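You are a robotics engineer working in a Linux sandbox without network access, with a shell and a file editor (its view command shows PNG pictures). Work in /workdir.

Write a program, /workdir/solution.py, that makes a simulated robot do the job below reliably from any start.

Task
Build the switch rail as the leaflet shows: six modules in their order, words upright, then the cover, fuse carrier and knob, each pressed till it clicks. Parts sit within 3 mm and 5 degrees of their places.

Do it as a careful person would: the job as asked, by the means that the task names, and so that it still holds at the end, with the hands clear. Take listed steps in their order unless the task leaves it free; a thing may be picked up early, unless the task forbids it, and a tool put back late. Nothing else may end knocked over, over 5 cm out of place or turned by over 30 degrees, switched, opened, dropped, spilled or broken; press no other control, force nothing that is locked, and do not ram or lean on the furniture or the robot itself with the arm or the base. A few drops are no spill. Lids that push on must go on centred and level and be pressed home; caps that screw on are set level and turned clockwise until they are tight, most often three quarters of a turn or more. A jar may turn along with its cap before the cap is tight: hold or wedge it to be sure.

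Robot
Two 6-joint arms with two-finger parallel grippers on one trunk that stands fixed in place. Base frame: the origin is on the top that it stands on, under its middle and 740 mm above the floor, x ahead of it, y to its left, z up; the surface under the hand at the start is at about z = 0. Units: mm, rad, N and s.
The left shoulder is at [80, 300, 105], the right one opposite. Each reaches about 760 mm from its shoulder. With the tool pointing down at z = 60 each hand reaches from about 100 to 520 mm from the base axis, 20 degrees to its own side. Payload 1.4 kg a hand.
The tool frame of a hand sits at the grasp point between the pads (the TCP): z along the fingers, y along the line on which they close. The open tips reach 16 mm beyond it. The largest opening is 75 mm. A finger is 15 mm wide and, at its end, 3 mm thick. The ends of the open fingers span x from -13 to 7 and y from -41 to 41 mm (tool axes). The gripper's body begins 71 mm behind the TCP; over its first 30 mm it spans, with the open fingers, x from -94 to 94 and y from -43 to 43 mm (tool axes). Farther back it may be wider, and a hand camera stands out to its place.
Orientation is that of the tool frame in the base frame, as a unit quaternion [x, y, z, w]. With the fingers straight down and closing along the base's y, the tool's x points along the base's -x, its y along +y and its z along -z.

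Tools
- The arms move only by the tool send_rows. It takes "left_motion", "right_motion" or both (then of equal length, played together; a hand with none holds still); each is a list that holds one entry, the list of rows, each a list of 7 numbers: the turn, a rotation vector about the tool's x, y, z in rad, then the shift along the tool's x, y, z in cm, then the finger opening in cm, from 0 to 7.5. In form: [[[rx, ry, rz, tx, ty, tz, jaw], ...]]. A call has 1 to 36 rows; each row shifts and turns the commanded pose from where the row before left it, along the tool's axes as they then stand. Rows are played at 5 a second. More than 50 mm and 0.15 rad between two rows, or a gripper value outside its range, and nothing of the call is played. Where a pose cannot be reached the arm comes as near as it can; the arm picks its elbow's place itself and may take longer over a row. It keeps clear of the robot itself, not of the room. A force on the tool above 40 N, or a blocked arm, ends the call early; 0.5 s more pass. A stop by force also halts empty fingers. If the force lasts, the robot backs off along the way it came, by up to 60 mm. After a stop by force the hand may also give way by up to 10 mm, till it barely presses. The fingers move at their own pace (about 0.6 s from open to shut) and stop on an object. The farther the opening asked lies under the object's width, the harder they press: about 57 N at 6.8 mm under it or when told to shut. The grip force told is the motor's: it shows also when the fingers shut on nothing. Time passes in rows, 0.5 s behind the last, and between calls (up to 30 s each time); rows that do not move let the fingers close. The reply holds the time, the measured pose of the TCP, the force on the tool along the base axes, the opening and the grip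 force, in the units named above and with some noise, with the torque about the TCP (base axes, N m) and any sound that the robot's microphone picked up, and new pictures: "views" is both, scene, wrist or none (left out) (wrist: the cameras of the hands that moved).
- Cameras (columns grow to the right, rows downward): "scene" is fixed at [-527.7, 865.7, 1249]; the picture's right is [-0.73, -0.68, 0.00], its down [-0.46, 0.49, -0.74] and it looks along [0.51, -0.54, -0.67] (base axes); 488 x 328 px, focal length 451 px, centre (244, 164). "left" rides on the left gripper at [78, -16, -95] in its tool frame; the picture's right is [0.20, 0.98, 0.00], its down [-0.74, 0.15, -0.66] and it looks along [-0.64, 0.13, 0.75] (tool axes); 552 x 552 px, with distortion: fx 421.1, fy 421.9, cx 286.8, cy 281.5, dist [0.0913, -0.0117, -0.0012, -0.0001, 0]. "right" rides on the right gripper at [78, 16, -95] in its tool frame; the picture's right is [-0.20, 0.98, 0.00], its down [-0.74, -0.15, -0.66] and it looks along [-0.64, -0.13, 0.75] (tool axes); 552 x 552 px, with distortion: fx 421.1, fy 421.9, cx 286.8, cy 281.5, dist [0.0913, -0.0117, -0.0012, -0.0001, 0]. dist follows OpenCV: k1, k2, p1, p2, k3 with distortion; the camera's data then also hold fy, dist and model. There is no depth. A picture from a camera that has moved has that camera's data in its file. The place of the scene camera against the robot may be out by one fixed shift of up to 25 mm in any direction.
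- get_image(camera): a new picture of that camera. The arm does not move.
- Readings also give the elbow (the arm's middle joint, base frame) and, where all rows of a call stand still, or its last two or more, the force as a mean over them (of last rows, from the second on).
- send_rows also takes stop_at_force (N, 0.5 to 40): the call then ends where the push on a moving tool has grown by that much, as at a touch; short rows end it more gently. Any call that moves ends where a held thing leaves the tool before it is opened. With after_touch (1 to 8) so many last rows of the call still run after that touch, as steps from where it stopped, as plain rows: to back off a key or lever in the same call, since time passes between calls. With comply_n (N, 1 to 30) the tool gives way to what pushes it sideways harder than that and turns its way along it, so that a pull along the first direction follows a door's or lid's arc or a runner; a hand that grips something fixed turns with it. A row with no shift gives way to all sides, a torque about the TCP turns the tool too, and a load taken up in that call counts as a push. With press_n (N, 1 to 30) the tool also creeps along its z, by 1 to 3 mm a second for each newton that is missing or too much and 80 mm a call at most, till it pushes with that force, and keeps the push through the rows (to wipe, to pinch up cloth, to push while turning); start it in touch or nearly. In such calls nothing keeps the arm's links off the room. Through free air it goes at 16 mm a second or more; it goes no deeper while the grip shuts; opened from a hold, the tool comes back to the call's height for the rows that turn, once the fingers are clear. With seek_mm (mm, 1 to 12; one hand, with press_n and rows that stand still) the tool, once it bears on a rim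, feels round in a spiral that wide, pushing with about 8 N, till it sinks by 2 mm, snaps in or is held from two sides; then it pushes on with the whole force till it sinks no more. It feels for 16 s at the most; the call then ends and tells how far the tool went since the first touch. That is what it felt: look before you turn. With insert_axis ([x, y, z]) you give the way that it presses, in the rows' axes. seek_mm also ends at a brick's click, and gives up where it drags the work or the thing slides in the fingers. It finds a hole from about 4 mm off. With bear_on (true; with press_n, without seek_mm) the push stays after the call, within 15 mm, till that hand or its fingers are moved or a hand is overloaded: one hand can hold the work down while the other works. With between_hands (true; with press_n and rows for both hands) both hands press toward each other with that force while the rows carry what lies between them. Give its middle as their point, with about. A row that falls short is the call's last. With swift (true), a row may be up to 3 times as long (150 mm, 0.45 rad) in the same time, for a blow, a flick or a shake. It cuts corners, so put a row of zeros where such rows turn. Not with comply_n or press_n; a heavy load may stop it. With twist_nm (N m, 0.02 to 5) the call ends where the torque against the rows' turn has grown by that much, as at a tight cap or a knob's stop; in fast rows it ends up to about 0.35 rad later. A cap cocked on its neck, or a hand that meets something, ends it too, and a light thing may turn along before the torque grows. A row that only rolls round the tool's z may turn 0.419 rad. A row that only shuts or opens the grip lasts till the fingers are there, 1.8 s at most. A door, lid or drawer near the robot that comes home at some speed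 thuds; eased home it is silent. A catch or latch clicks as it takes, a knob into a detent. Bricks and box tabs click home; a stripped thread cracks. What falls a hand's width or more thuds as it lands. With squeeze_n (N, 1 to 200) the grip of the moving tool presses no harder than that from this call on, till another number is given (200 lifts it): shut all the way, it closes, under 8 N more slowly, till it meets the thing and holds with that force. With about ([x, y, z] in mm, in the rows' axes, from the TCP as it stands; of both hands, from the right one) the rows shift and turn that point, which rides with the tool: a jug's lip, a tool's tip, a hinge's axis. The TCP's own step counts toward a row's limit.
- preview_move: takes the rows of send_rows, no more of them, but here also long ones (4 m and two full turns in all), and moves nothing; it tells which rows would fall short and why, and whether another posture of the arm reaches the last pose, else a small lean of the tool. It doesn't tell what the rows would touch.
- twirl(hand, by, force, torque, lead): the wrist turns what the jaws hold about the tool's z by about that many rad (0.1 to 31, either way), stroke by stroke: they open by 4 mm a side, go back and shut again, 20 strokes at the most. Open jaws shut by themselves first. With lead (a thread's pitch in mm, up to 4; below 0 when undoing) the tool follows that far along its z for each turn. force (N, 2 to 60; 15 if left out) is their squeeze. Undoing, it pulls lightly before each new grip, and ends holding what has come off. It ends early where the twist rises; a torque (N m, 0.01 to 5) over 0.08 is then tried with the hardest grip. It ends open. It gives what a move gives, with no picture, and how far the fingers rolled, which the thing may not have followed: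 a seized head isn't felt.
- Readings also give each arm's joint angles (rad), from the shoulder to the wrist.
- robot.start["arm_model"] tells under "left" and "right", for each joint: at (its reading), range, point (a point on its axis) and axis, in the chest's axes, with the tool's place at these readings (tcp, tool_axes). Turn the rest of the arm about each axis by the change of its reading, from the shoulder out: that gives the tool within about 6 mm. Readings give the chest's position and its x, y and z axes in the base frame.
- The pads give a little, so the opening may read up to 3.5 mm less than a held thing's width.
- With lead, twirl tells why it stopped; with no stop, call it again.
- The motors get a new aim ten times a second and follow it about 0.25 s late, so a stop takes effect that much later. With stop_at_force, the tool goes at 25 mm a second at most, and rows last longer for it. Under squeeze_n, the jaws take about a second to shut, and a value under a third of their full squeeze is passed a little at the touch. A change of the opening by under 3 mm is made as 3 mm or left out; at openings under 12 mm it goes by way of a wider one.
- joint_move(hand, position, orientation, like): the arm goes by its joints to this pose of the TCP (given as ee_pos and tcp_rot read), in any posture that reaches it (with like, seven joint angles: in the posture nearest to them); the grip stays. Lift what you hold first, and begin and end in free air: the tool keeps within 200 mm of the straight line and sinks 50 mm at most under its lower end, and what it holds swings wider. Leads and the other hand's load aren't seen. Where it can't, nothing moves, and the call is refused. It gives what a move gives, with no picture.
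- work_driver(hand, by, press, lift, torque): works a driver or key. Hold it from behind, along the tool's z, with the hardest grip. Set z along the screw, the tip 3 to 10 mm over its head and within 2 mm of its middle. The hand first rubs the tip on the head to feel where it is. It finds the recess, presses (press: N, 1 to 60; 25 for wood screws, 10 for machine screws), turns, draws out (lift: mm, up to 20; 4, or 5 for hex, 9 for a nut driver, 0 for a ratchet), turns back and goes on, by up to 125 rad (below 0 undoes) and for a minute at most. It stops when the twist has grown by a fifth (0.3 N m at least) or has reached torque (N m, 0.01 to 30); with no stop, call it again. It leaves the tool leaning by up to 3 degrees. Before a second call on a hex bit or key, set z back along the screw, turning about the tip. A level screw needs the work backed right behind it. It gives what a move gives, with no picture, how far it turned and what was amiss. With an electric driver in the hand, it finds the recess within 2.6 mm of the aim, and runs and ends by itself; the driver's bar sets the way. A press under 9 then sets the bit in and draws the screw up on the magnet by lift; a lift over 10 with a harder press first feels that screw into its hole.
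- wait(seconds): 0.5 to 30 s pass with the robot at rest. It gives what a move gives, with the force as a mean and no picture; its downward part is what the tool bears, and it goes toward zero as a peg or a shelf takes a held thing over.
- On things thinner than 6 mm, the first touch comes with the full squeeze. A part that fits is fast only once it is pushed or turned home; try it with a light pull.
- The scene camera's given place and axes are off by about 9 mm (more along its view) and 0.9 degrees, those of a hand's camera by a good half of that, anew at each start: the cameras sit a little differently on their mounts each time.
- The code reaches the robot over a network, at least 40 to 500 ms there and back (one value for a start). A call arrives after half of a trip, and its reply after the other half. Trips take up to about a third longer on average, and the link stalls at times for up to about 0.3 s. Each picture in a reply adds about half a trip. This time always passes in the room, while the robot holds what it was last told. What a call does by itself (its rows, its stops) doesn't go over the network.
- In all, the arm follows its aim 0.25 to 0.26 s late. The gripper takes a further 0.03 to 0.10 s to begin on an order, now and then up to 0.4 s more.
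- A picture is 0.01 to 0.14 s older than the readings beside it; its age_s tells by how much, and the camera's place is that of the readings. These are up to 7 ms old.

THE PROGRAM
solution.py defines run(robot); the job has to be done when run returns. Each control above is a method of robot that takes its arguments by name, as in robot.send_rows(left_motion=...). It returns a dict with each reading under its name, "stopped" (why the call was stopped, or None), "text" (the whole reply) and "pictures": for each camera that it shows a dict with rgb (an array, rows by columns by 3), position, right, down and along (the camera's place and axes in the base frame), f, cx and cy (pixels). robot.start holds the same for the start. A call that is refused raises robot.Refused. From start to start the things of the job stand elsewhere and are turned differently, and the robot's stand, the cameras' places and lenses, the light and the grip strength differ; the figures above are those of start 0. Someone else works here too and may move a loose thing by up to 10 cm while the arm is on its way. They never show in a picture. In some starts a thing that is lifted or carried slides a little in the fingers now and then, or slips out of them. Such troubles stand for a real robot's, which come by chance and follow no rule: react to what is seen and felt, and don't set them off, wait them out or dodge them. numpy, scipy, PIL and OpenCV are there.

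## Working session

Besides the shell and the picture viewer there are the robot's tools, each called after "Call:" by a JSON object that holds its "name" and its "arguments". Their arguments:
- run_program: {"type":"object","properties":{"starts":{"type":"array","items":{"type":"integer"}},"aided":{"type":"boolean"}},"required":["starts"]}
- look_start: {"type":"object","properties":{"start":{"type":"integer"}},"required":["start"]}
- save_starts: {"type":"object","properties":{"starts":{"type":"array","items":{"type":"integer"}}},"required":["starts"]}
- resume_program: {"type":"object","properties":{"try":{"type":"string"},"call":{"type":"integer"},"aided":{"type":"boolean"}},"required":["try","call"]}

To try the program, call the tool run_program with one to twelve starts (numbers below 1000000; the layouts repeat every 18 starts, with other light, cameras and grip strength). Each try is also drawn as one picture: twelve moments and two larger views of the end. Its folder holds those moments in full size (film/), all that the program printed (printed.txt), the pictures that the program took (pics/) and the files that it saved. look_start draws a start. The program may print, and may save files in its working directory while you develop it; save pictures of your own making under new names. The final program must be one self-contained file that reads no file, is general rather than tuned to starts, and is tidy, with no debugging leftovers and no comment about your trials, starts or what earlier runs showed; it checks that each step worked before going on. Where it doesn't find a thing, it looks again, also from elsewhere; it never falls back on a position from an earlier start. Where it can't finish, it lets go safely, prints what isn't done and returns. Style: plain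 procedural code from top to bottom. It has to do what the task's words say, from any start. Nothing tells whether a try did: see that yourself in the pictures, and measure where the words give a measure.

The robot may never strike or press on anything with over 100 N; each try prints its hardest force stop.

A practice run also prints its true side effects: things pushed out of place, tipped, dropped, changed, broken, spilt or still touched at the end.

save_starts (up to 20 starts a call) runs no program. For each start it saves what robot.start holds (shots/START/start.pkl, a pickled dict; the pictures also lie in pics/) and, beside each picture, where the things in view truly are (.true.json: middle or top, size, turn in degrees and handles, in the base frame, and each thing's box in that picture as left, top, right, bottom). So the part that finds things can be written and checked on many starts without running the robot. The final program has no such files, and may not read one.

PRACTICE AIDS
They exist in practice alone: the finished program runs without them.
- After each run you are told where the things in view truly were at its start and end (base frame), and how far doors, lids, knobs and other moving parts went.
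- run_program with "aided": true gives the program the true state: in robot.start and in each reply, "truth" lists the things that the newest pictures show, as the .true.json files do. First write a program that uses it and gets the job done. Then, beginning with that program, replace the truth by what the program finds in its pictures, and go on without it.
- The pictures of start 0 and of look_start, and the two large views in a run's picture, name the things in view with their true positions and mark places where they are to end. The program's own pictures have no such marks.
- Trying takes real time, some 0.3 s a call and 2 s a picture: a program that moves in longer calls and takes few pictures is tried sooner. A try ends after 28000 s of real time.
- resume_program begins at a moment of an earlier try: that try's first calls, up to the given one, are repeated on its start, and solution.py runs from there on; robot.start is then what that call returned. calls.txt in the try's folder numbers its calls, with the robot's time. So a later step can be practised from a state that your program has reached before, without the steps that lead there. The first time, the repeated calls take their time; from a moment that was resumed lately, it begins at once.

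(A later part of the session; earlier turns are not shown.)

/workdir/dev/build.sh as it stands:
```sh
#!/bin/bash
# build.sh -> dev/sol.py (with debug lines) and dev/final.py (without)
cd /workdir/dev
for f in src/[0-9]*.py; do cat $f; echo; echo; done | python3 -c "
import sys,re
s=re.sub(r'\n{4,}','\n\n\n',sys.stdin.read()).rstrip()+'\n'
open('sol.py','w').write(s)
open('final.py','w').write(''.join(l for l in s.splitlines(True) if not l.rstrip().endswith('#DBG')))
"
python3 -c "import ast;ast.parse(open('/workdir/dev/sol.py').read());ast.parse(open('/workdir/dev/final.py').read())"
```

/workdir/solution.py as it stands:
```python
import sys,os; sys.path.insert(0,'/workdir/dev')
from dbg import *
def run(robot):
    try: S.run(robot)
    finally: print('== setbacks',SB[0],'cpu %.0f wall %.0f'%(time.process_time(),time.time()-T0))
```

```bash
cd /workdir/dev && sed -n 200,488p src/4_survey.py; cat src/5_plan.py
```

```text
def find_furniture(job, views):
    """Finds the leaflet and the cartons: each outline is to cover its own paint and no mat."""
    job["furniture"], (x, y) = [], job["rail"][:2, 3]
    sights = [(view, inv(camera_of(job, view)), unexplained(job, view)[::2, ::2]) for view in views]
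    for name, area in (("leaflet", lambda xs, ys: xs > x), ("carton", lambda xs, ys: ys > y + 250),
                       ("carton", lambda xs, ys: ys < y - 250)):
        paint = SHAPES[name][0]["paints"][0]
        gains = [free * ((view["scores"][paint] > -1) - 2 * (view["scores"][MAT] > -0.2)) for view, _, free in sights]
        first = find_large(job, views, name, np.arange(-105, -74, 5) * DEG, area)[0]
        placed = lambda u: first @ frame(spin(2, u[2] / 200), (u[0], u[1], 0))
        loss = lambda u: -sum(gain[silhouette(view, SHAPES[name], M @ placed(u))[::2, ::2]].sum()
                              for gain, (view, M, _) in zip(gains, sights))
        fit = minimize(loss, np.zeros(3), method="Nelder-Mead",
                       options=dict(initial_simplex=25 * np.eye(4, 3), xatol=1, fatol=50))
        print("    %s fit %d" % (name, -fit.fun), fit.x, fit.nfev)  #DBG
        if fit.fun < -1500:
            job["furniture"].append((name, placed(fit.x)))


def lying_poses(name, x, y):
    """The part's poses on the mat at a place, without those that look like another."""
    rests = {KNOB: [0, 2], CARRIER: [0, 1, 3, 5, 7], COVER: [0]}.get(name, [0, 1, 3, 5])
    poses = []
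    for rest in RESTS[name][rests]:
        level = abs(rest[2, 2]) > 0.99
        yaws = [0] if level and name == KNOB else np.arange(0, 180 if level else 360, 12)
        poses += [frame(spin(2, yaw * DEG), (x, y, 0)) @ rest for yaw in yaws]
    return np.array(poses)


def refine(job, view, name, pose, slack=ON_MAT):
    """Fits a part's edges; returns its pose, how sure that is (0 to 1) and the share of it that shows."""
    camera = camera_of(job, view)
    screens = moved(rail_pieces(job), job["rail"])
    screens += [piece for other, M in job["loose"].items() if other != name for piece in moved(SHAPES[other], M)]
    far = size(apply(pose, MIDDLES[name]) - camera[:3, 3])
    spans = [max(2, round(span * 200 / far)) for span in (7, 5, 3, 2, 1.5)]
    if name == KNOB and abs(pose[2, 2]) > 0.9:
        slack = np.r_[slack[:5], 0.001]
    pose, edges = fit_edges([(view, camera, SHAPES[name], view["free"], screens)], pose, MIDDLES[name],
                            slack, spans, 4 if name == COVER else 1.5)
    shown, paints = paint_agreement(view, camera, SHAPES[name], pose, view["free"])
    return pose, edges * np.sqrt(paints), shown


def identify(job, view, names, place, free, span):
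    """The part among the names that best explains the picture near a place: name, pose, sureness, share shown."""
    camera, found = camera_of(job, view), []
    for name in names:
        rests = []
        for gain, pose in match(view, camera, SHAPES[name], lying_poses(name, *place[:2]), free, span, 2):
            rests.append(tuple(pose[2, :3].round(1)))
            found += [(gain, name, pose)] * (rests.count(rests[-1]) <= 2)
    found.sort(key=lambda item: -item[0])
    results = [(gain, name, *refine(job, view, name, pose))
               for gain, name, pose in found[:10] if gain > max(150, 0.75 * found[0][0])]
    return max(results, key=lambda result: result[0] * result[3] ** 2, default=(0, None, None, 0, 0))[1:]


def missing(job):
    held = [arm["load"]["name"] for arm in job["arms"].values() if arm["load"] is not None]
    return [name for name in PARTS if name not in (*job["loose"], *job["seated"], *held)]


def cells_round(place, spread):
    return np.exp(-np.square(CELLS - place)[:, :2].sum(1) / spread ** 2)


def in_reach(job):
    """How likely each cell of the mat is to hold a part: near the rail and within the arms' reach."""
    stretch = np.min([np.linalg.norm(CELLS - arm["points"][0], axis=1) for arm in job["arms"].values()], axis=0)
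    middle = 0 if job["rail"] is None else job["rail"][1, 3]
    near = np.clip((560 - stretch) / 80, 0, 1) * np.clip((560 - abs(CELLS[:, 1] - middle)) / 150, 0.05, 1)
    return near * (gaps(CELLS, trunk_blocks(job)) > 0)


def forget(job, name, place):
    """Takes a part for missing; it is to be looked for round the place first, then everywhere."""
    job["loose"].pop(name, None)
    job["read"].discard(name)
    job["sure"].discard(name)
    job["wanted"] = np.maximum(job["wanted"], 0.1 * in_reach(job)) + 30 * cells_round(place, 90)


def recognise(job, view, name):
    """Checks a module's top against those of the others; swaps the names if another fits far better."""
    if name not in MODULES:
        return name
    M = inv(camera_of(job, view)) @ job["loose"][name]
    outline = project(view["K"], apply(M, box(24, 32, 24, 46, MAT)["corners"]))
    pixels = np.dstack(np.meshgrid(*np.linspace(outline.min(0), outline.max(0), 40).T))
    area = np.ptp(outline, axis=0).prod() * (M[2, 3] / view["K"][0, 0] / 40) ** 2
    scores = np.array([sample(score.astype(np.float32), pixels / 2).ravel() for score in view["scores"]])
    scores[MAT], scores[[WHITE, GREY, METAL]] = np.maximum(scores[MAT], -2), scores[[WHITE, GREY, METAL]].max(0)
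    scores *= area * sample(unexplained(job, view, name).astype(np.float32), pixels).ravel()
    beams, fits = rays(view["K"], pixels).reshape(-1, 3) @ M[:3, :3], {}
    for other in set(MODULES) & {*job["loose"], *missing(job)}:
        fits[other] = scores[cast(SHAPES[other], inv(M)[:3, 3], beams)[1], np.arange(len(beams))].sum()
    best = max(fits, key=lambda other: fits[other] + 150 * (other == name))
    if best != name:
        print("    SWAP", name, best, {k[:4]: int(v) for k, v in fits.items()})  #DBG
        poses = {best: job["loose"].pop(name), name: job["loose"].pop(best, None)}
        job["loose"].update({key: pose for key, pose in poses.items() if pose is not None})
        job["read"] -= {name, best}
        job["sure"] -= {name, best}
    return best


def find_near(job, view, name, span):
    """Fits a part within span mm of its last place; returns as refine does, and notes a sure fit."""
    old, middle, free = job["loose"][name], MIDDLES[name], unexplained(job, view, name)
    turned = np.array([nudge(old, np.r_[0, 0, 0, 0, 0, angle * DEG], apply(old, middle)) for angle in (-5, 0, 5)])
    matches = match(view, camera_of(job, view), SHAPES[name], turned, free, span, 1.5)
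    fits = [refine(job, view, name, pose, NEAR_MAT) for pose in [old] + [pose for _, pose in matches[:1]]]
    pose, sure, shown = max(fits, key=lambda fit: fit[1])
    if name != COVER and sure < (0.85 if name == CARRIER else 0.6):
        other = identify(job, view, [name], apply(old, middle), free, span)[1:]
        if other[1] > max(sure + 0.1, 0.55) and other[2] > 0.6:
            pose, sure, shown = other
            job["read"].discard(name)
    if sure > 0.42 and shown > 0.3:
        job["loose"][name] = at_rest(name, pose)
    return pose, sure, shown


def take_stock(job, view, but=None):
    """Brings the places of the parts that a near picture shows up to date, and looks for missing ones."""
    camera = camera_of(job, view)
    for name in PARTS:
        if name == but or name not in job["loose"] or size(job["loose"][name][:3, 3] - camera[:3, 3]) > 330:
            continue
        shown = paint_agreement(view, camera, SHAPES[name], job["loose"][name], unexplained(job, view, name))[0]
        if shown > (0.6 if name == COVER else 0.8):
            old = job["loose"][name]  #DBG
            pose, sure, shown = find_near(job, view, name, 20)
            if sure < 0.6 or name not in job["sure"] or size(offset(old, pose, MIDDLES[name])[:2]) > 5: trace(job, view, name, pose, "stock", sure=sure, shown=shown, moved=offset(old, pose, MIDDLES[name]))  #DBG
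            if sure < (0.3 if name in job["sure"] else 0.45):
                forget(job, name, job["loose"][name][:3, 3])
            elif sure > 0.55:
                job["sure"].add(recognise(job, view, name))
    if missing(job):
        spot_parts(job, view)


def spot_parts(job, view):
    """Explains the patches in a picture that are not mat by small parts; notes those that are clear."""
    camera, K = camera_of(job, view), view["K"]
    free = unexplained(job, view)
    rows, columns = np.indices(free.shape)
    beams = rays(K, np.dstack([columns, rows])) @ camera[:3, :3].T
    depth = (15 - camera[2, 3]) / np.minimum(beams[..., 2], -0.01)
    places = camera[:3, 3] + beams * depth[..., None]
    near = (depth < 480) & (places[..., 0] > 20) & (places[..., 0] < 620) & (abs(places[..., 1]) < 640)
    odd = cv2.resize(view["scores"][MAT].astype(np.float32), free.shape[::-1]) < -2.5
    odd &= near
    job["wanted"] *= 1 - 0.85 * coverage(view, camera[None], free)[0]
    for _ in range(12):
        wanted = [name for name in missing(job) if name != COVER]
        patches = cv2.GaussianBlur((odd & free).astype(np.float32), (0, 0), 7 * K[0, 0] / camera[2, 3])
        seed = np.unravel_index(patches.argmax(), patches.shape)
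        if patches[seed] < 0.4 or not wanted:
            return
        around = np.linalg.norm(places - places[seed], axis=2) < 40
        tints = {name: (view["scores"][paint][(around & free)[::2, ::2]] > -0.5).sum() for name, paint in ROCKERS.items()}
        names = [max(tints, key=tints.get), FUSE, DIMMER, CARRIER, KNOB]
        name, pose, sure, shown = identify(job, view, names, places[seed], free, 20)
        label = name if name in wanted or name not in MODULES else wanted[0] if wanted[0] in MODULES else None
        if name is not None and sure > .4: trace(job, view, name, pose, "spot", sure=sure, shown=shown, at=pose[:3, 3], label=label)  #DBG
        if label in wanted and sure > 0.5 and gaps(apply(pose, MIDDLES[name]), all_blocks(job)) > 3:
            if sure > 0.55 and shown > 0.85:
                job["loose"][label] = at_rest(label, pose)
                recognise(job, view, label)
            else:
                job["wanted"] += 20 * sure ** 4 * cells_round(pose[:3, 3], 30)
        if name is not None and sure > 0.4:
            free &= ~silhouette(view, SHAPES[name], inv(camera) @ pose, 4)
        odd &= np.linalg.norm(places - places[seed], axis=2) > (12 if sure > 0.4 else 25)


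def spot_cover(job, views):
    pose, fit = find_large(job, views, COVER, np.arange(0, 180, 3) * DEG)
    print("    cover fit %.2f" % fit, pose[:2, 3])  #DBG
    if fit > 0.3:
        job["loose"][COVER] = pose


def coverage(view, cameras, free):
    """How well (0 to 1) the camera shows each cell of the mat from each of some poses."""
    seen = apply(inv(cameras), CELLS).astype(np.float32)
    distance = np.linalg.norm(seen, axis=2)
    pixels = project(view["K"], np.maximum(seen, [-np.inf, -np.inf, 1]))
    shown = sample(cv2.erode(free.astype(np.float32), disc(15), borderValue=0), pixels)
    return shown * np.clip((460 - distance) / 120, 0, 1) * np.clip(cameras[:, 2, 3:] / distance * 5 - 2.5, 0, 1)


def explore(job, wanted, hands=HANDS):
    """A picture (or None) from where it shows most of the wanted cells; these then count for less."""
    crowd = cv2.GaussianBlur(wanted.reshape(GRID), (0, 0), 3, borderType=cv2.BORDER_CONSTANT)
    target, options = CELLS[crowd.argmax()], []
    for hand in hands:
        arm = job["arms"][hand]
        G, q, _ = viewpoints(job, hand, target, (230, 300))
        if len(G):
            shown = coverage(arm["view"], G @ arm["mount"], arm["view"]["free"])
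            worth = shown @ wanted / (1 + 0.06 * np.abs(q - angles_now(job, hand)).sum(1))
            worth *= job["dice"].uniform(0.9, 1, len(G))
            options.append((worth.max(), hand, G[worth.argmax()], shown[worth.argmax()]))
    wanted[np.linalg.norm(CELLS - target, axis=1) < 60] *= 0.7
    if not options:
        return None
    _, hand, goal, shown = max(options, key=lambda option: option[0])
    wanted *= 1 - 0.5 * shown
    try:
        park(job, OTHER[hand])
        job["arms"][hand]["jaw"] = 15
        travel(job, hand, goal)
    except Setback as why:
        print("    EXPLORE", why)  #DBG
        return None
    wanted *= 1 - 0.6 * shown
    return look(job, hand)


def locate(job, names):
    """Looks round until these parts have been found, and then seen again close by."""
    recent, looks = [], dict.fromkeys(names, 0)
    for _ in range(30 + 2 * len(names)):
        doubtful = [name for name in names if name in job["loose"] and name not in job["sure"]]
        if doubtful:
            name = doubtful[0]
            looks[name] += 1
            if looks[name] % 4 == 0:
                forget(job, name, job["loose"][name][:3, 3])
                continue
            view = explore(job, sum(cells_round(job["loose"][other][:3, 3], 25) * (1 if other == name else 0.3)
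                                    for other in doubtful))
        elif set(names) & set(missing(job)):
            job["wanted"] *= gaps(CELLS, fixed_blocks(job)) > 0
            view = explore(job, job["wanted"])
        else:
            return
        if view is not None:
            recent = [*recent[-2:], view]
            take_stock(job, view)
            if COVER in missing(job):
                spot_cover(job, recent)
    raise Unseen("not in sight: %s" % ", ".join(name for name in names if name not in job["sure"]))


def find_rail(job):
    """Looks over the mat with both hands and calibrates them on the rail; returns the pictures."""
    views = []
    for hand in HANDS:
        wanted = in_reach(job) * (CELLS[:, 1] * job["arms"][hand]["points"][0, 1] >= 0)
        views += filter(None, (explore(job, wanted, [hand]) for _ in range(6)))
    job["rail"], fit = find_large(job, views, "rail", np.arange(-130, -49, 4) * DEG,
                                  lambda x, y: (abs(x - 290) < 170) & (abs(y) < 300))
    print("    rail fit %.2f" % fit, job["rail"][:2, 3])  #DBG
    calibrate_arms(job)
    for view in views:
        note_rail(job, view)
    for hand in HANDS[::-1]:
        views += study_rail(job, hand)
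    return views


def survey(job):
    """Calibrates cameras and arms, and finds the rail, the things to keep clear of and the parts."""
    for hand in HANDS:
        calibrate_camera(job, hand)
    try:
        views = find_rail(job)
    except Setback:
        job["rail"], job["sightings"] = None, []
        views = find_rail(job)
    job["wanted"] = in_reach(job)
    unseen = job["wanted"] * np.prod([1 - 0.85 * coverage(view, camera_of(job, view)[None], view["free"])[0]
                                      for view in views], axis=0)
    for hand in HANDS:
        wanted = unseen * (CELLS[:, 1] * job["arms"][hand]["points"][0, 1] >= 0)
        views += filter(None, (explore(job, wanted, [hand]) for _ in range(3)))
    keep_views(job, views)  #DBG
    find_furniture(job, views)
    job["floor"] = 35
    spot_cover(job, views)
    for view in views:
        spot_parts(job, view)
    locate(job, PARTS)
# ---------------------------------------------------------------- planning regrasps

FLIP = frame(spin(2, np.pi))
YAWS = np.arange(24) * 15 * DEG


def grasps_round(axis, point, width, depth, angles, cost=0.0, final=False):
    """Grasps that close along one of the part's axes at a point, the tips going depth mm past it."""
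    level = [spin(2, 90 * DEG), np.eye(3), spin(1, 90 * DEG) @ spin(2, 90 * DEG)][axis] @ DOWN
    return [dict(pose=frame(spin(axis, angle * DEG) @ level @ spin(2, roll), point) @ shift(z=depth - TIP),
                 width=width, cost=cost, final=final) for angle in angles for roll in (0, np.pi)]


def grasps_of(name):
    """The ways to hold a part; with the final ones it can be pressed into its seat."""
    around, leans = np.arange(-180, 180, 7.5), np.arange(-30, 31, 15)
    if name in MODULES:
        height = corners_of(SHAPES[name])[:, 2].max()
        return (grasps_round(1, (0, 0, 25), 32, 0, [0], final=True)
                + grasps_round(1, (0, 0, 23), 46, 6, around)
                + grasps_round(0, (0, 0, 23), 28, 6, around, 0.5)
                + grasps_round(1, (0, 0, 23), 46, -2, [*leans - 82, *leans + 82], 1.5)
                + grasps_round(2, (0, 0, height / 2), height, 4, [*leans, *leans + 180], 1.5))
    if name == CARRIER:
        return (grasps_round(1, (0, 0, 11), 27, 0, [0], final=True)
                + grasps_round(1, (0, 0, 13), 27, 3, around, 0.3)
                + grasps_round(0, (0, 0, 13), 16, 3, around, 0.5)
                + [grasp for y in (-8, 8) for grasp in grasps_round(0, (0, y, 12.5), 16, 0, leans, 1.5)])
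    if name == KNOB:
        level = grasps_round(1, (0, 0, 6), 27, 0, [0], final=True) + grasps_round(1, (0, 0, 9), 27, 3, [-30, -15, 15, 30])
        return ([dict(grasp, pose=frame(spin(2, yaw)) @ grasp["pose"]) for grasp in level for yaw in YAWS[:12]]
                + grasps_round(1, (0, 0, 9), 27, 4, around, 0.3))
    return [grasp for x in (0, -31, 31) for grasp in
            grasps_round(1, (x, 0, 2), 58, 0, [0], abs(x) / 30, final=True)
            + grasps_round(1, (x, 0, 3.5), 58, 0, leans / 1.5, 0.3 + abs(x) / 30)
            + grasps_round(0, (x, 0, 3.5), 5, 0, leans / 1.5, 1 + abs(x) / 30)]


GRASPS = {name: grasps_of(name) for name in PARTS}


def hover_over(G):
    return shift(z=8) @ G @ shift(z=-27)


def grasp_costs(job, name, poses, blocks, spare=None):
    """How awkward each grasp is, by (pose of the part, hand and grasp); inf where it can't be done.

    The fingertips count only where spare tells how much wider than the part they open.
    """
    grasps, tables = GRASPS[name], []
    held = np.array([grasp["pose"] for grasp in grasps])
    ends = apply(held, [(x, y, TIP) for x in (-6, 6) for y in (-20, 20)])
    lowest = (ends @ poses[:, 2, :3].T + poses[:, 2, 3]).min(1).T
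    level = abs(poses[:, 2, :3] @ held[:, :3, 1].T) < 0.2
    i, j = np.nonzero((poses[:, 2, :3] @ held[:, :3, 2].T < -0.6) & level & (lowest > 1.4))
    G, widths = poses[i] @ held[j], np.array([grasp["width"] for grasp in grasps])[j]
    for hand, arm in job["arms"].items():
        around = blocks + arm_blocks(job, OTHER[hand], PARKED)
        q, margin = reach(arm, G)
        margin = np.minimum(margin, reach(arm, hover_over(G))[1])
        gap = np.full(len(G), -np.inf)
        for width in np.unique(widths):
            balls, rows = hand_balls(width + (spare or 0)), (widths == width) & (margin > 0.01)
            balls = balls if spare else balls[balls[:, 3] > 5]
            gap[rows] = np.minimum(clearance(G[rows], balls, around), own_gap(arm, q[rows], G[rows]))
        rows, body = gap > -4, hand_balls(0)[hand_balls(0)[:, 3] > 20]
        own = np.zeros(len(G))
        own[rows] = (gaps(apply(G[rows], body[:, :3]), trunk_blocks(job)) - body[:, 3]).min(1)
        own = np.minimum(own, own_gap(arm, q, G))
        cost = (4 * np.exp(-np.maximum(gap, -9) / 4) + 5 * np.exp(-np.maximum(own, -9) / 9)
                + 4 * np.exp(-np.maximum(margin, 0) / 0.07) + G[:, 2, 2] + 1)
        table = np.full((len(poses), len(grasps)), np.inf)
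        table[i, j] = np.where(rows, cost, np.inf)
        tables.append(table + [grasp["cost"] for grasp in grasps])
    return np.hstack(tables)


def staging_poses(job, name, blocks):
    """Poses at free spots of the mat, by (spot and rest, yaw), and how cramped each is."""
    grid = np.array([(x, y, 10.0) for x in range(110, 450, 15) for y in range(-450, 451, 15)])
    stretch = np.min([np.hypot(*(grid - arm["points"][0])[:, :2].T) for arm in job["arms"].values()], axis=0)
    room, spots = np.minimum(gaps(grid, blocks), 110) - abs(stretch - 290) / 4, []
    while len(spots) < 26 and room.max() > 20:
        spots.append(grid[room.argmax()] * [1, 1, 0])
        room[np.linalg.norm(grid - grid[room.argmax()], axis=1) < 55] = 0
    rests = RESTS[name][{COVER: [0], KNOB: [0, 2]}.get(name, [0, 1])]
    poses = np.array([frame(spin(2, YAWS), spot) @ rest for spot in spots for rest in rests])
    outline = edge_samples([box(*np.ptp(corners_of(SHAPES[name]), axis=0)[:2], 0, 8, MAT)], 40)[0]
    gap = gaps(apply(poses, outline), blocks).min(-1)
    return poses, np.where(gap > 18, 3 * np.exp(-gap / 20), np.inf)


def seats_of(name):
    """The poses in the rail's frame at which the part is right."""
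    return SEATS[name] @ frame(spin(2, [0] if name in ROCKERS else YAWS if name == KNOB else [0, np.pi]))


def across(tools):
    """Whether the fingers close across the rail, well away from the neighbours, at poses in its frame."""
    return abs(tools[..., 0, 1]) < 0.55


def spare_place(job, name, number):
    """A free place near the hand at which the part can be set down with the grasp that holds it."""
    blocks = all_blocks(job)
    poses, cramp = staging_poses(job, name, blocks)
    poses = poses.reshape(-1, 4, 4)
    here = tool_now(job, HANDS[number // len(GRASPS[name])])[:3, 3]
    cost = grasp_costs(job, name, poses, blocks)[:, number] + cramp.ravel()
    cost += np.linalg.norm(poses[:, :3, 3] - here, axis=1) / 100 + job["dice"].random(len(cost))
    if np.isinf(cost.min()):
        raise Setback("no place to set the %s down" % name)
    return poses[cost.argmin()]


def plan(job, name):
    """The next step of the best way to seat the part: hand, grasp, and where to put it (None: its seat)."""
    pose, blocks = job["loose"][name], all_blocks(job, name)
    seats = job["rail"] @ seats_of(name)
    fit = across(seats_of(name)[:, None] @ [grasp["pose"] for grasp in GRASPS[name]])
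    fit &= [grasp["final"] for grasp in GRASPS[name]]
    finish = np.where(np.tile(fit, 2), grasp_costs(job, name, seats, blocks), np.inf).min(0)
    wide, narrow = (grasp_costs(job, name, pose[None], blocks, spare)[0] for spare in (14, 7))
    first = np.minimum(wide, narrow + 1) + job["failures"][name]
    choice, target = (first + finish).argmin(), None
    if first[choice] + finish[choice] > 3:
        poses, cramp = staging_poses(job, name, blocks)
        table = grasp_costs(job, name, poses.reshape(-1, 4, 4), blocks) + cramp.reshape(-1, 1)
        regrasp = lambda to_go: np.minimum(to_go, 3 + (table + (table + to_go[:, None]).min(0)).min(1))
        to_go = regrasp(regrasp(regrasp((table + finish).min(1))))
        if name in ROCKERS and name not in job["read"]:
            upright = (poses[..., 2, 2] > 0.9).ravel()
            either = (to_go + np.roll(to_go.reshape(cramp.shape), 12, axis=1).ravel()) / 2
            to_go = np.where(upright, either, regrasp(regrasp(np.where(upright, either, np.inf))))
        poses = poses.reshape(-1, 4, 4)
        way = sum(np.linalg.norm(poses[:, :3, 3] - end[:3, 3], axis=1) for end in (pose, seats[0]))
        total = 3 + first + table + (to_go + way / 500)[:, None]
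        if total.min() < first[choice] + finish[choice]:
            spot, choice = np.unravel_index(total.argmin(), total.shape)
            target = poses[spot]
        job["dbg"] = total.min()  #DBG
    if target is None and np.isinf(first[choice] + finish[choice]):
        raise Setback("no way to take the %s where it lies" % name)
    grasp = GRASPS[name][choice % len(GRASPS[name])]
    job["dbg1"] = first[choice]  #DBG
    opening = grasp["width"] + (14 if wide[choice] <= narrow[choice] + 1 else 7)
    return HANDS[choice // len(GRASPS[name])], dict(grasp, opening=opening, number=choice), target
```

```bash
cd /workdir/dev && cat src/6_handling.py src/7_fitting.py src/9_run.py; cat dbg.py; cat lg.py
```

```text
# ---------------------------------------------------------------- picking and putting down

HELD_FAST = np.array([0.15, 0.1, 0.15, 0.001, 0.001, 0.002])
SLIPPED = np.array([5, 0.3, 5, 0.01, 0.2, 0.02])


def read_word(job, view, pose):
    """Tells which end of the rocker bears the word: 1 if the pose has it right, -1 if reversed, 0 if unclear."""
    M = inv(camera_of(job, view)) @ pose @ shift(z=38.4)
    eye = inv(M)[:3, 3]
    xs, ys = np.meshgrid(np.arange(-7.5, 7.6, 0.25), np.arange(-11, 11.1, 0.25))
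    pixels = project(view["K"], apply(M, np.dstack([xs, ys, 0 * xs])))
    if eye[2] / size(eye) ** 2 < 0.5 / 230 or sample(view["free"].astype(np.float32), pixels).min() < 0.9:
        return 0
    face = sample(view["tones"], pixels)[..., 0]
    ink = abs(face - cv2.GaussianBlur(face, (0, 0), 5))
    below, above = (ink[(abs(xs) > 3) & (abs(xs) < 6.5) & (abs(ys - y) < 3)].mean() for y in (-6, 6))
    if not below > 3 * above: print("    word %.2f %.2f" % (below, above), "slant %.2f" % (eye[2] / size(eye)))  #DBG
    return int(below > 1.8 * above) - int(above > 1.8 * below)


def track(job, view, name, span=20):
    """The part's pose as this picture shows it, if it is still near where it was last seen."""
    old = job["loose"][name]
    pose, sure, shown = find_near(job, view, name, span)
    trace(job, view, name, pose, "track", sure=sure, shown=shown, moved=offset(old, pose, MIDDLES[name]))  #DBG
    if sure <= 0.42 or shown <= 0.3:
        forget(job, name, old[:3, 3])
        raise Lost("the %s is not where it was" % name)
    if size(offset(old, pose)[3:]) > 0.35 and not (name == KNOB and pose[2, 2] > 0.9):
        raise Lost("the %s lies differently" % name)
    if recognise(job, view, name) != name:
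        raise Lost("that is not the %s" % name)
    way = read_word(job, view, pose) if name in ROCKERS else 0
    if way:
        job["read"].add(name)
    if way < 0:
        job["loose"][name] = job["loose"][name] @ FLIP
        raise Lost("the %s lies the other way round" % name)
    return pose


def fit_load(job, view, start, slack, spans=(12, 8, 5, 3, 2)):
    arm = job["arms"][view["hand"]]
    name = arm["load"]["name"]
    return fit_edges([(view, arm["mount"], SHAPES[name], view["free"], ())], start, MIDDLES[name], slack, spans,
                     3 if name == COVER else 1.2)


def see_load(job, view):
    """Finds how the part lies in the fingers, allowing for a turn only if the picture asks for it."""
    arm = job["arms"][view["hand"]]
    load = arm["load"]
    fits = [fit_load(job, view, load["pose"], slack) for slack in (HELD_FAST, SLIPPED)]
    if max(edges for _, edges in fits) < 0.65:
        down = -true_tool(arm, view["q"])[2, :3]
        starts = [nudge(load["pose"], np.r_[down * drop, 0, angle * DEG, 0], np.array([0, 0, 10]))
                  for drop in (0, 4, 8) for angle in (-16, -8, 0, 8, 16)]
        fits += [fit_load(job, view, start, SLIPPED) for start in starts]
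    pose, edges = max(fits, key=lambda fit: fit[1] + 0.08 * (fit is fits[0]))
    paints = paint_agreement(view, arm["mount"], SHAPES[load["name"]], pose, view["free"])[1]
    trace(job, view, load["name"], true_tool(arm, view["q"]) @ pose, "load", edges=edges, e0=fits[0][1], e1=fits[1][1], paints=paints, moved=offset(load["pose"], pose, MIDDLES[load["name"]]), w=view["opening"])  #DBG
    if edges * np.sqrt(paints) < 0.35 or abs(view["opening"] - load["width"]) > 3:
        raise Setback("the %s does not lie in the fingers as it should" % load["name"])
    load["pose"], load["edges"] = pose, edges


def load_steady(job, view):
    """Whether the part still lies in the fingers as last seen, whatever is behind it."""
    load = job["arms"][view["hand"]]["load"]
    pose, edges = fit_load(job, view, load["pose"], HELD_FAST / 4, (3, 2))
    trace(job, view, load["name"], true_tool(job["arms"][view["hand"]], view["q"]) @ pose, "steady", edges=edges, moved=offset(load["pose"], pose, MIDDLES[load["name"]]), w=view["opening"])  #DBG
    return edges > 0.55 * load["edges"] and size(offset(load["pose"], pose, MIDDLES[load["name"]])[:3]) < 0.9


def settle(job, hand, goal, tolerance=1.0):
    """Glides to the goal and makes up for the joints' friction."""
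    for _ in range(4):
        if not glide(job, hand, goal, stop_at_force=15):
            raise Setback("the %s hand met something" % hand)
        miss = offset(tool_now(job, hand), goal)
        if size(miss[:3]) < tolerance and size(miss[3:]) < 0.015:
            return
    print("    UNSETTLED", miss * [1, 1, 1, 57, 57, 57], angles_now(job, hand), reach(job["arms"][hand], goal), job["reply"][hand + "_wrist_force"])  #DBG
    if size(miss[:3]) > 3:
        raise Setback("the %s hand does not get there" % hand)


def pick(job, hand, name, grasp):
    """Steers the open fingers round the part by sight, shuts them and lifts it a little."""
    arm = job["arms"][hand]
    park(job, OTHER[hand])
    arm["jaw"] = grasp["opening"]
    travel(job, hand, hover_over(job["loose"][name] @ grasp["pose"]))
    for _ in range(3):
        view = look(job, hand)
        goal = track(job, view, name) @ grasp["pose"]
        miss = offset(tool_now(job, hand), hover_over(goal))
        if size(miss[:3]) < 3.5 and size(miss[3:]) < 0.04:
            break
        glide(job, hand, hover_over(goal))
    take_stock(job, view, name)
    if name not in job["loose"] or clearance(goal, hand_balls(grasp["opening"]), part_blocks(job, name)) < -6:
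        raise Setback("something is in the way of taking the %s" % name)
    settle(job, hand, goal, 1.5)
    pose = track(job, look(job, hand), name, 5)
    if size(offset(tool_now(job, hand), pose @ grasp["pose"])[:3]) > 1.3:
        settle(job, hand, pose @ grasp["pose"], 1.2)
    if grasp["final"] and name in ROCKERS and name not in job["read"]:
        raise Setback("the word on the %s cannot be read" % name)
    if grasp["final"] and name in MODULES:
        arm["jaw"] = grasp["width"] + 7
        send(job, hand, still(job, hand, 5), press_n=3)
    held = inv(tool_now(job, hand)) @ pose
    width = set_jaw(job, hand, 0)
    print("    closed", width, offset(inv(grasp["pose"]), held) * [1, 1, 1, 57, 57, 57])  #DBG
    if not -4 < width - grasp["width"] < 2:
        set_jaw(job, hand, grasp["opening"])
        raise Setback("the fingers did not close properly on the %s" % name)
    squared = offset(held, inv(grasp["pose"]), -held[:3, :3].T @ held[:3, 3]) * [0, 1, 0, 1, 0, 1]
    arm["load"] = dict(name=name, pose=nudge(held, squared, np.zeros(3)), width=width, grasp=grasp)
    del job["loose"][name]
    if not glide(job, hand, hover_over(tool_now(job, hand))) or abs(width_now(job, hand) - width) > 3:
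        raise Setback("the %s did not come along" % name)


def let_go(job, hand, pose):
    """Opens the fingers from the part, which stays at the pose, and draws them back."""
    arm = job["arms"][hand]
    set_jaw(job, hand, arm["load"]["grasp"]["width"] + 14)
    job["loose"][arm["load"]["name"]], arm["load"] = pose, None
    glide(job, hand, hover_over(tool_now(job, hand)))


def lower(job, hand, target):
    """Lowers the held part until it touches the mat at the target pose, and lets go."""
    load = job["arms"][hand]["load"]
    goal = target @ inv(load["pose"])
    for _ in range(2):
        if not glide(job, hand, shift(z=8) @ goal, stop_at_force=12):
            break
    else:
        glide(job, hand, shift(z=-9) @ goal, stop_at_force=6)
    pose = tool_now(job, hand) @ load["pose"]
    print("    put", offset(target, pose) * [1, 1, 1, 57, 57, 57], job["reply"][hand + "_wrist_force"])  #DBG
    if not job["reply"]["stopped"] and (pose - target)[2, 3] > 3:
        raise Setback("the %s hand does not get down to the mat" % hand)
    let_go(job, hand, shift(*(pose - target)[:2, 3]) @ target)


def put_down(job, hand, target):
    """Carries the held part to a pose on the mat, sets it down and looks at it."""
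    load = job["arms"][hand]["load"]
    travel(job, hand, hover_over(target @ inv(load["pose"])))
    view = look(job, hand)
    see_load(job, view)
    take_stock(job, view)
    if gaps(apply(target, edge_samples(SHAPES[load["name"]], 15)[0]), part_blocks(job)).min() < 6:
        raise Setback("the place for the %s is not free" % load["name"])
    lower(job, hand, target)
    track(job, look(job, hand), load["name"])


def back_off(job, hand):
    """After a setback: notes whether the hand has lost its part, and lifts the hand clear."""
    arm = job["arms"][hand]
    send(job, hand, still(job, hand, 3))
    if arm["load"] is not None and width_now(job, hand) < min(arm["load"]["width"] - 2, 4):
        forget(job, arm["load"]["name"], tool_now(job, hand)[:3, 3])
        arm["load"] = None
    if tool_now(job, hand)[2, 3] < 110:
        glide(job, hand, hover_over(tool_now(job, hand)), stop_at_force=30)


def empty_hands(job):
    """Sets down on a free spot whatever a hand still holds."""
    for hand, arm in job["arms"].items():
        if arm["load"] is not None:
            target = spare_place(job, arm["load"]["name"], arm["load"]["grasp"]["number"])
            travel(job, hand, shift(z=10) @ hover_over(target @ inv(arm["load"]["pose"])))
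            lower(job, hand, target)
# ---------------------------------------------------------------- pressing parts home

DEPTHS = {**{name: 22 for name in MODULES}, COVER: 9, CARRIER: 8, KNOB: 12}


def see_seat(job, view, name, part, rail):
    """The rail's pose as a close picture shows it round the part, which is at the pose `part`."""
    camera = camera_of(job, view)
    free = view["free"] & ~silhouette(view, SHAPES[name], inv(camera) @ part, 7)
    mouth = SEATS[name][:3, 3] + [0, 0, DEPTHS[name]]
    pose, agreement = fit_edges([(view, camera, rail_pieces(job), free, ())], rail, mouth,
                                np.r_[4, 4, 4, [0.02] * 3], (16, 12, 8, 5, 3, 2), 2)
    trace(job, view, "rail", pose, "rail", ag=agreement, moved=offset(job["rail"], pose, mouth), part=offset(SEATS[name], inv(pose) @ part))  #DBG
    if agreement < 0.5:
        raise Setback("the seat of the %s does not show clearly" % name)
    return pose


def feel_in(job, hand, name, seat):
    """Lowers the part lightly, aiming anew after each miss, until it sinks into the seat (a pose as seen)."""
    held, depth = job["arms"][hand]["load"]["pose"], DEPTHS[name]
    places = np.dstack(np.meshgrid(*[np.arange(-3, 3.1, 0.25)] * 2))
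    belief = np.exp(-np.linalg.norm(places, axis=2) / 0.6)
    where = lambda: (inv(seat) @ tool_now(job, hand) @ held)[:3, 3]
    for _ in range(6):
        aim = places.reshape(-1, 2)[cv2.GaussianBlur(belief, (0, 0), 2).argmax()]
        for height in (4.5, 3, 1.5):
            glide(job, hand, seat @ shift(*aim, depth + height) @ inv(held))
        send(job, hand, still(job, hand, 6), press_n=5)
        print("    probe", aim, where(), job["reply"].get(hand + "_mean force"))  #DBG
        if where()[2] < 0.85 * depth - 0.5:
            send(job, hand, still(job, hand, 8), press_n=8)
            print("    slid", where())  #DBG
            if where()[2] < 0.6 * depth:
                return True
        belief *= 1 - 0.85 * np.exp(-np.square(places - where()[:2]).sum(2) / 0.8)
    glide(job, hand, seat @ shift(z=38) @ inv(held))
    return False


def enter(job, hand, name):
    """Steers the held part into the mouth of its seat; returns the rail's pose as seen, and the seat in it."""
    arm, rail = job["arms"][hand], job["rail"]
    load, seats = arm["load"], seats_of(name)
    seats = seats[across(seats @ inv(load["pose"]))]
    q, margin = reach(arm, shift(z=38) @ rail @ seats @ inv(load["pose"]))
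    seat = seats[(np.minimum(margin, 0.4) + np.minimum(room_gauge(job, hand)(q).min(1), 10) / 100).argmax()]
    above = lambda height, aside=0: rail @ shift(0, aside, height) @ seat @ inv(load["pose"])
    for _ in range(5):
        sides = np.array([above(38, aside) for aside in (-75, 75)])
        q, margin = reach(arm, sides)
        ease = np.minimum(margin, 0.2) * 5 + np.minimum(room_gauge(job, hand)(q).min(1), 12) / 10
        travel(job, hand, sides[(ease - np.abs(q - angles_now(job, hand)).max(1) / 2).argmax()])
        see_load(job, look(job, hand))
        for height in (38, 20 if name == COVER else DEPTHS[name] + 5):
            if not glide(job, hand, above(height), 25):
                raise Setback("the %s hand was stopped on its way to the seat" % hand)
            view = look(job, hand)
            if not load_steady(job, view):
                glide(job, hand, above(38))
                break
            if height == 38 or name != COVER:
                rail = see_seat(job, view, name, tool_now(job, hand) @ load["pose"], rail)
        else:
            if feel_in(job, hand, name, rail @ seat):
                return rail, seat
    raise Setback("the %s does not go into its seat" % name)


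def press(job, hand, clicks):
    """Presses down, harder and harder, until there have been more than so many clicks."""
    for force in (20, 30):
        if job["clicks"] == clicks:
            send(job, hand, still(job, hand, 10), press_n=force)
            print("    pressed", force, tool_now(job, hand)[:3, 3], job["reply"][hand + "_wrist_force"])  #DBG
    if job["clicks"] == clicks:
        send(job, hand, [[0, 0, 0, 0, 0, 0.12, job["arms"][hand]["jaw"] / 10]] * 20)
        print("    pushed", tool_now(job, hand)[:3, 3], job["reply"][hand + "_wrist_force"])  #DBG


def see_in_seat(job, hand, name, rail, seat):
    """How high a part that was let go stands above its seat, or None if it does not show in it."""
    view = look(job, hand)
    rail = see_seat(job, view, name, rail @ seat, rail)
    sight = (view, camera_of(job, view), SHAPES[name], view["free"], moved(rail_pieces(job), rail))
    fits = [fit_edges([sight], rail @ shift(z=z) @ seat, MIDDLES[name], np.r_[0.05, 0.05, 4, [0.002] * 3],
                      (8, 5, 3, 2), 1.5) for z in np.arange(0, DEPTHS[name] + 3, 3)]
    pose, edges = max(fits, key=lambda fit: fit[1] + 0.05 * (fit is fits[0]))
    trace(job, view, name, pose, "seat", edges=edges, off=offset(seat, inv(rail) @ pose))  #DBG
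    return (inv(rail) @ pose - seat)[2, 3] if edges > 0.35 else None


def insert(job, hand, name):
    """Puts the held part in its seat and presses it till it has clicked and sits home."""
    arm, clicks = job["arms"][hand], job["clicks"]
    rail, seat = enter(job, hand, name)
    held = arm["load"]["pose"]
    if name in MODULES:
        set_jaw(job, hand, 37)
    press(job, hand, clicks)
    reached = inv(rail) @ tool_now(job, hand) @ held
    print("    down", offset(seat, reached) * [1, 1, 1, 57, 57, 57])  #DBG
    let_go(job, hand, job["rail"] @ shift(z=max(0, (reached - seat)[2, 3] + 3)) @ seat)
    felt_home = job["clicks"] > clicks and (reached - seat)[2, 3] < 2
    try:
        height = see_in_seat(job, hand, name, rail, seat)
    except Setback:
        height = None
    if not felt_home and (height is None or height > 1.5):
        raise Setback("the %s has not gone home" % name)
    del job["loose"][name]
    job["seated"].append(name)
# ---------------------------------------------------------------- the job

def new_job(robot):
    """What is known to begin with; until the leaflet is found, it may stand anywhere ahead of the hands."""
    job = dict(robot=robot, reply=robot.start, arms={hand: read_arm(robot.start, hand) for hand in HANDS},
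               rail=None, sightings=[], doubt=None, loose={}, seated=[], clicks=0, read=set(),
               sure=set(), wanted=None,
               failures={name: np.zeros(2 * len(GRASPS[name])) for name in PARTS},
               floor=70, dice=np.random.default_rng(0))
    front = 30 + max(tool_now(job, hand)[0, 3] for hand in HANDS)
    job["furniture"] = [("leaflet", frame(spin(2, -90 * DEG), (front, y, 0))) for y in (-420, 0, 420)]
    return job


def fit_part(job, name):
    """Finds a part, regrasps it as needed and seats it, starting afresh after each setback."""
    for _ in range(30):
        grasp = None
        try:
            empty_hands(job)
            locate(job, [name])
            hand, grasp, target = plan(job, name)
            print("PLAN", name, hand, grasp["width"], grasp["opening"], "tilt %.0f" % (np.arccos(-(job["loose"][name] @ grasp["pose"])[2, 2]) / DEG), job["loose"][name][:2, 3], "->", "seat" if target is None else (target[:2, 3], target[2, 2].round()), "c%.1f" % job["dbg1"])  #DBG
            pick(job, hand, name, grasp)
            if target is None:
                insert(job, hand, name)
                return
            put_down(job, hand, target)
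            job["failures"][name][:] = 0
        except Unseen:
            raise
        except Setback as why:
            print("Trying again: %s." % why)
            on_setback(job, why)  #DBG
            if grasp is not None:
                job["failures"][name][grasp["number"]] += 0.3 if isinstance(why, Lost) else 1.5
            for hand in HANDS:
                back_off(job, hand)
    raise Setback("the %s could not be fitted" % name)


def withdraw(job):
    """Leaves both hands empty and away from the rail."""
    for _ in range(4):
        try:
            empty_hands(job)
            for hand in HANDS:
                park(job, hand)
            return
        except Setback:
            for hand in HANDS:
                back_off(job, hand)


def run(robot):
    job = new_job(robot)
    try:
        survey(job)
        checkpoint(job, "survey")  #DBG
        for name in PARTS:
            fit_part(job, name)
            checkpoint(job, "c%d" % PARTS.index(name))  #DBG
    except (Setback, robot.Refused) as why:
        print("Giving up: %s." % why)
    withdraw(job)
    left = [name for name in PARTS if name not in job["seated"]]
    print("Not fitted: %s." % ", ".join(left) if left else "All nine parts are fitted.")
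import pickle, numpy as np, time, os
np.set_printoptions(precision=2,suppress=True,linewidth=200)
import sol as S; T0=time.time()
KIND={'switch rail cover':S.COVER,'black fuse carrier':S.CARRIER,'dimmer knob':S.KNOB,**{n:n for n in S.MODULES}}
def truths(lst): return {KIND[t['name']]:t for t in lst if t['name'] in KIND}
def record(robot):
    """wraps the robot so that all replies are kept"""
    log=[]
    class R:
        start=robot.start; Refused=robot.Refused
        def __getattr__(s,n):
            def f(**k):
                r=getattr(robot,n)(**k); log.append((n,k,r)); return r
            return f
    return R(),log
def report(job,T):
    for n in S.PARTS:
        if n not in job['loose']: print('   MISSING',n,T.get(n,{}).get('centre')); continue
        M=job['loose'][n]; c=S.apply(M,S.MIDDLES[n]); t=T.get(n)
        if t: print('   %-20s'%n,c,'err',c-t['centre'],'tilt %.0f/%d'%(np.degrees(np.arccos(np.clip(M[2,2],-1,1))),t['tilt']),'yaw %.1f'%((np.degrees(np.arctan2(M[1,1],M[0,1]))-90-t['yaw']+90)%180-90))
import cv2
N=[0]
def overlay(view,camera,pieces,pose,col=(255,0,255),im=None,sc=1):
    im=cv2.resize(view['rgb'],None,fx=sc,fy=sc,interpolation=cv2.INTER_CUBIC) if im is None else im
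    P,D=S.edge_samples(pieces,1.5 if len(pieces)<9 else 3)
    try: idx,px,*_=S.visible_edges(view,pieces,S.inv(camera)@pose,P,D,view['free'],0)
    except Exception: return im
    for u in px: cv2.circle(im,tuple(np.round((u+.5)*sc-.5).astype(int)),0,col,-1)
    return im
def fmt(v):
    if isinstance(v,np.ndarray) and v.shape==(6,): v=v*[1,1,1,57.3,57.3,57.3]
    if isinstance(v,np.ndarray): return '['+' '.join('%.1f'%x for x in v.ravel())+']'
    return '%.2f'%v if isinstance(v,(float,np.floating)) else str(v)
def trace(job,view,name,pose,tag,**k):
    N[0]+=1
    print('%3d t%.0f %s %s %s %s'%(N[0],job['reply']['t'],view['hand'][0],name[:6],tag,' '.join(a+'='+fmt(v) for a,v in k.items())))
    if os.environ.get('NOTRACE'): return
    os.makedirs('tr',exist_ok=True)
    im=view['rgb'].copy() if pose is None else overlay(view,S.camera_of(job,view),S.rail_pieces(job) if name=='rail' else S.SHAPES[name],pose)
    if os.environ.get('KEEP') and pose is not None: pickle.dump(dict(view={k:view[k] for k in ('hand','K','rgb','free','opening','q','inside')},camera=S.camera_of(job,view),name=name,pose=pose,seated=list(job['seated'])),open('tr/%03d.pkl'%N[0],'wb'))
    cv2.imwrite('tr/%03d_%s_%s.jpg'%(N[0],view['hand'],tag),im[...,::-1],[1,95])
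S.trace=trace
def checkpoint(job,name):
    pickle.dump({k:v for k,v in job.items() if k!="robot"},open(name+".pkl","wb")); print("checkpoint",name,"t",job["reply"]["t"],"cpu %.0f wall %.0f"%(time.process_time(),time.time()-T0))
def restore(robot,path):
    job=pickle.load(open('/workdir/runs/'+path+'.pkl','rb'))
    if isinstance(job,tuple):
        job=job[2]
        for a in job['arms'].values(): a['mount']=S.shift(z=-1.5)@a['mount']; a['errors'][8]+=1.5
    job['robot']=robot
    if 'left_ee_pos' in robot.start: job['reply']=robot.start
    job.setdefault('read',set()); job.setdefault('last',{}); job['floor']=job['floor'] or 35; job['failures']={n:np.zeros(2*len(S.GRASPS[n])) for n in S.PARTS}
    return job
SB=[0]
def on_setback(job,why):
    SB[0]+=1
    if not isinstance(why,S.Lost) or 'other way' not in str(why): checkpoint(job,'sb%d'%SB[0])
    if SB[0]>=int(os.environ.get('MAXSB',12)): raise RuntimeError('too many setbacks')
S.on_setback=on_setback
S.checkpoint=checkpoint
def keep_views(job,views):
    if os.environ.get('KEEPV'): pickle.dump(({k:v for k,v in job.items() if k!='robot'},[{k:v for k,v in w.items() if k not in('tones',)} for w in views]),open('views.pkl','wb'))
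S.keep_views=keep_views
def compare(job):
    from tplan import fake
    T=fake(int(os.getcwd().split('start')[-1])%18)
    print(' rail',fmt(S.offset(T['rail'],job['rail'])),'sightings',[sum(s['hand']==h for s in job['sightings']) for h in S.HANDS])
    for n,M in job['furniture']:
        d=min((S.offset(t,M) for k,t in T['furniture'] if k==n),key=S.size)[[0,1,5]]*[1,1,57]
        if S.size(d)>12: print('== ',n,fmt(d))
    for n in S.PARTS:
        if n not in job['loose']: print('== MISSING',n); continue
        if n not in T['loose']: continue
        d=S.offset(T['loose'][n],job['loose'][n],S.MIDDLES[n]); up=job['loose'][n][2,2]-T['loose'][n][2,2]
        if S.size(d[:3])>10 or abs(up)>.2: print('== ',n,fmt(d),'up %.2f'%up)
_cp=checkpoint
def checkpoint(job,name):
    _cp(job,name)
    if name=='survey': compare(job)
S.checkpoint=checkpoint
import builtins
def _log(*a,**k):
    with open('log.txt','a') as f: builtins.print(*a,**k,file=f)
    if a and isinstance(a[0],str) and a[0].startswith(('==','Giving','Not fit','All nine','FAIL')): builtins.print(*a,**k)
print=S.print=_log
"""condensed log: python3 lg.py RUN.. ; only what is unusual"""
import sys,re
for run in sys.argv[1:]:
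    print('#####',run); out=[]; probes=[]
    for l in open('/workdir/runs/%s/log.txt'%run):
        l=l.rstrip(); t=l.strip()
        num=lambda k:float(re.search(k+r'=([-\d.]+)',l).group(1))
        vec=lambda s:[float(x) for x in re.findall(r'-?\d+\.?\d*',s)]
        if t.startswith('PLAN'):
            m=re.match(r'PLAN (\w+).* (left|right) ([\d.]+) [\d.]+ tilt (\d+) \[(.*?)\] -> (.*) c([\d.]+)',t)
            print('%s %s w%s t%s (%s)%s c%s'%(m[1],m[2][0],m[3],m[4],','.join('%.0f'%x for x in vec(m[5])),'>seat' if 'seat' in m[6] else '',m[7]),end='; ')
        elif t.startswith('checkpoint c'): print('| t%s'%t.split()[3])
        elif t.startswith('probe'): v=vec(t.split(']')[1]); print('p(%.1f,%.1f,%.1f)'%tuple(v),end='')
        elif t.startswith('slid'): print('s%.1f'%vec(t)[2],end=' ')
        elif t.startswith('down'): print('d%.1f'%vec(t)[2],end=' ')
        elif t.startswith('pressed 20') or 'as much as was asked' in t or t.startswith(('checkpoint','rail','leaflet','carton','cover fit')): pass
        elif ' snap ' in t: print('snap%.0f'%vec(t.split('[')[1])[2],end=' ')
        elif t.startswith('closed'):
            v=vec(t)
            if max(map(abs,v[1:3]))>2 or abs(v[3])>3 or max(map(abs,v[4:]))>2: print('\n   ',t)
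        elif t.startswith('put'):
            v=vec(t)
            if max(map(abs,v[:3]))>6: print('\n   ',t[:60])
        elif re.match(r'\d+ t\d+',t):
            if ' spot ' in t or ' stock ' in t: continue
            if ' track ' in t and num('sure')>.55: continue
            if ' load ' in t and num('edges')>.6 and max(map(abs,vec(t.split('moved=')[1])[:6]))<2: continue
            if ' steady ' in t and num('edges')>.5 and max(map(abs,vec(t.split('moved=')[1])[:3]))<.6: continue
            if ' rail rail ' in t and num('ag')>.62: continue
            if ' seat ' in t and num('edges')>.5 and abs(vec(t.split('off=')[1])[2])<1.3: continue
            print('\n   ',t[:130])
        elif t.startswith('SHORT'): print('[short:%s]'%re.search(r'\(row \d+: (.*?)\)',t)[1][:60] if '(row' in t else t[:100],end='')
        elif t.startswith('UNSETTLED'): print('[unsettled %s]'%t.split('[')[1].split(']')[0][:22],end='')
        else: print('\n   ',t[:150])
```

```bash
cd /workdir/dev && ./build.sh && cp final.py ../solution.py && wc ../solution.py && grep -n "DBG\|trace(" ../solution.py | head
```

```text
 1789 11365 86375 ../solution.py
```

Call:
{"name": "run_program", "arguments": {"starts": [38,39]}}

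```text
start 38: the program ran to its end; ended at 1118 s after 522 calls; force stops 2, the hardest at 44 N; side effects: none; picture: runs/028_start38/film.png
truly, at the start (base frame, mm): white fuse module middle [230.0, -385.0, 17.0], turned 93.0 degrees; red oven module middle [149.0, -65.0, 14.0], turned 157.0 degrees; blue fridge module middle [214.0, 60.0, 14.0], turned -71.0 degrees; green washer module middle [484.0, -57.0, 14.0], turned 26.0 degrees; grey dimmer module middle [93.0, 85.0, 14.0], turned -77.0 degrees; switch rail cover middle [464.0, -212.0, 4.0], turned -88.0 degrees; black fuse carrier middle [362.0, -127.0, 10.0], turned 0.0 degrees; dimmer knob middle [392.0, 209.0, 9.0], turned -66.0 degrees; rail housing carton middle [515.0, 460.0, 30.0], turned -92.0 degrees; rail module carton middle [515.0, -540.0, 30.0], turned -88.0 degrees; switch rail leaflet middle [624.0, -40.0, 133.0], turned -90.0 degrees
truly, at the end (base frame, mm): white fuse module middle [300.0, 38.0, 37.0], turned -90.0 degrees; red oven module middle [300.0, 7.0, 40.0], turned -90.0 degrees; blue fridge module middle [300.0, -24.0, 40.0], turned -90.0 degrees; green washer module middle [300.0, -55.0, 40.0], turned -90.0 degrees; yellow hood module middle [300.0, -86.0, 40.0], turned -90.0 degrees; grey dimmer module middle [300.0, -117.0, 43.0], turned 90.0 degrees; switch rail cover middle [300.0, -40.0, 48.0], turned 90.0 degrees; black fuse carrier middle [300.0, 38.0, 55.0], turned -90.0 degrees; dimmer knob middle [300.0, -117.0, 62.0], turned 142.0 degrees; rail housing carton middle [515.0, 460.0, 30.0], turned -92.0 degrees; rail module carton middle [515.0, -540.0, 30.0], turned -88.0 degrees
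Trying again: the right hand did not get there (stopped in row 11 (right hand): the held thing left the tool; the commanded pose is now the measured one).
Trying again: the left hand did not get there (stopped in row 15 (left hand): the held thing left the tool; the commanded pose is now the measured one).
All nine parts are fitted.

start 39: the program ran to its end; ended at 1128 s after 500 calls; force stops 1, the hardest at 42 N; side effects: none; picture: runs/028_start39/film.png
truly, at the start (base frame, mm): white fuse module middle [381.0, -259.0, 17.0], turned 132.0 degrees; blue fridge module middle [405.0, 213.0, 14.0], turned -147.0 degrees; green washer module middle [190.0, 131.0, 14.0], turned -170.0 degrees; yellow hood module middle [248.0, 247.0, 14.0], turned -103.0 degrees; grey dimmer module middle [279.0, 419.0, 14.0], turned 75.0 degrees; switch rail cover middle [438.0, 51.0, 4.0], turned 97.0 degrees; black fuse carrier middle [205.0, 56.0, 10.0], turned 42.0 degrees; dimmer knob middle [200.0, 362.0, 9.0], turned -27.0 degrees; rail module carton middle [515.0, -440.0, 30.0], turned -88.0 degrees; rail housing carton middle [515.0, 560.0, 30.0], turned -92.0 degrees; switch rail leaflet middle [624.0, 60.0, 133.0], turned -90.0 degrees
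truly, at the end (base frame, mm): red oven module middle [300.0, 107.0, 40.0], turned -90.0 degrees; blue fridge module middle [300.0, 76.0, 40.0], turned -90.0 degrees; green washer module middle [300.0, 45.0, 40.0], turned -90.0 degrees; yellow hood module middle [300.0, 14.0, 40.0], turned -90.0 degrees; grey dimmer module middle [300.0, -17.0, 43.0], turned 90.0 degrees; switch rail cover middle [300.0, 60.0, 48.0], turned 90.0 degrees; black fuse carrier middle [300.0, 138.0, 55.0], turned 90.0 degrees; dimmer knob middle [300.0, -17.0, 62.0], turned 64.0 degrees; rail module carton middle [515.0, -440.0, 30.0], turned -88.0 degrees; rail housing carton middle [515.0, 560.0, 30.0], turned -92.0 degrees
All nine parts are fitted.
```

```bash
cd /workdir; df -h . | tail -1; du -sh runs; du -sh runs/028_start38/*; grep -n -i "force\b.*stop\|stopped" runs/028_start38/calls.txt | cut -c1-200 | head -20; nproc; free -g | head -2
```

```text
/dev/vda        252G  5.0G   77G   7% /
3.3G	runs
12K	runs/028_start38/calls.txt
3.2M	runs/028_start38/film
1.5M	runs/028_start38/film.png
64M	runs/028_start38/pics
4.0K	runs/028_start38/printed.txt
88K	runs/028_start38/solution.py
2
               total        used        free      shared  buff/cache   available
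Mem:               3           0           3           0           0           3
```

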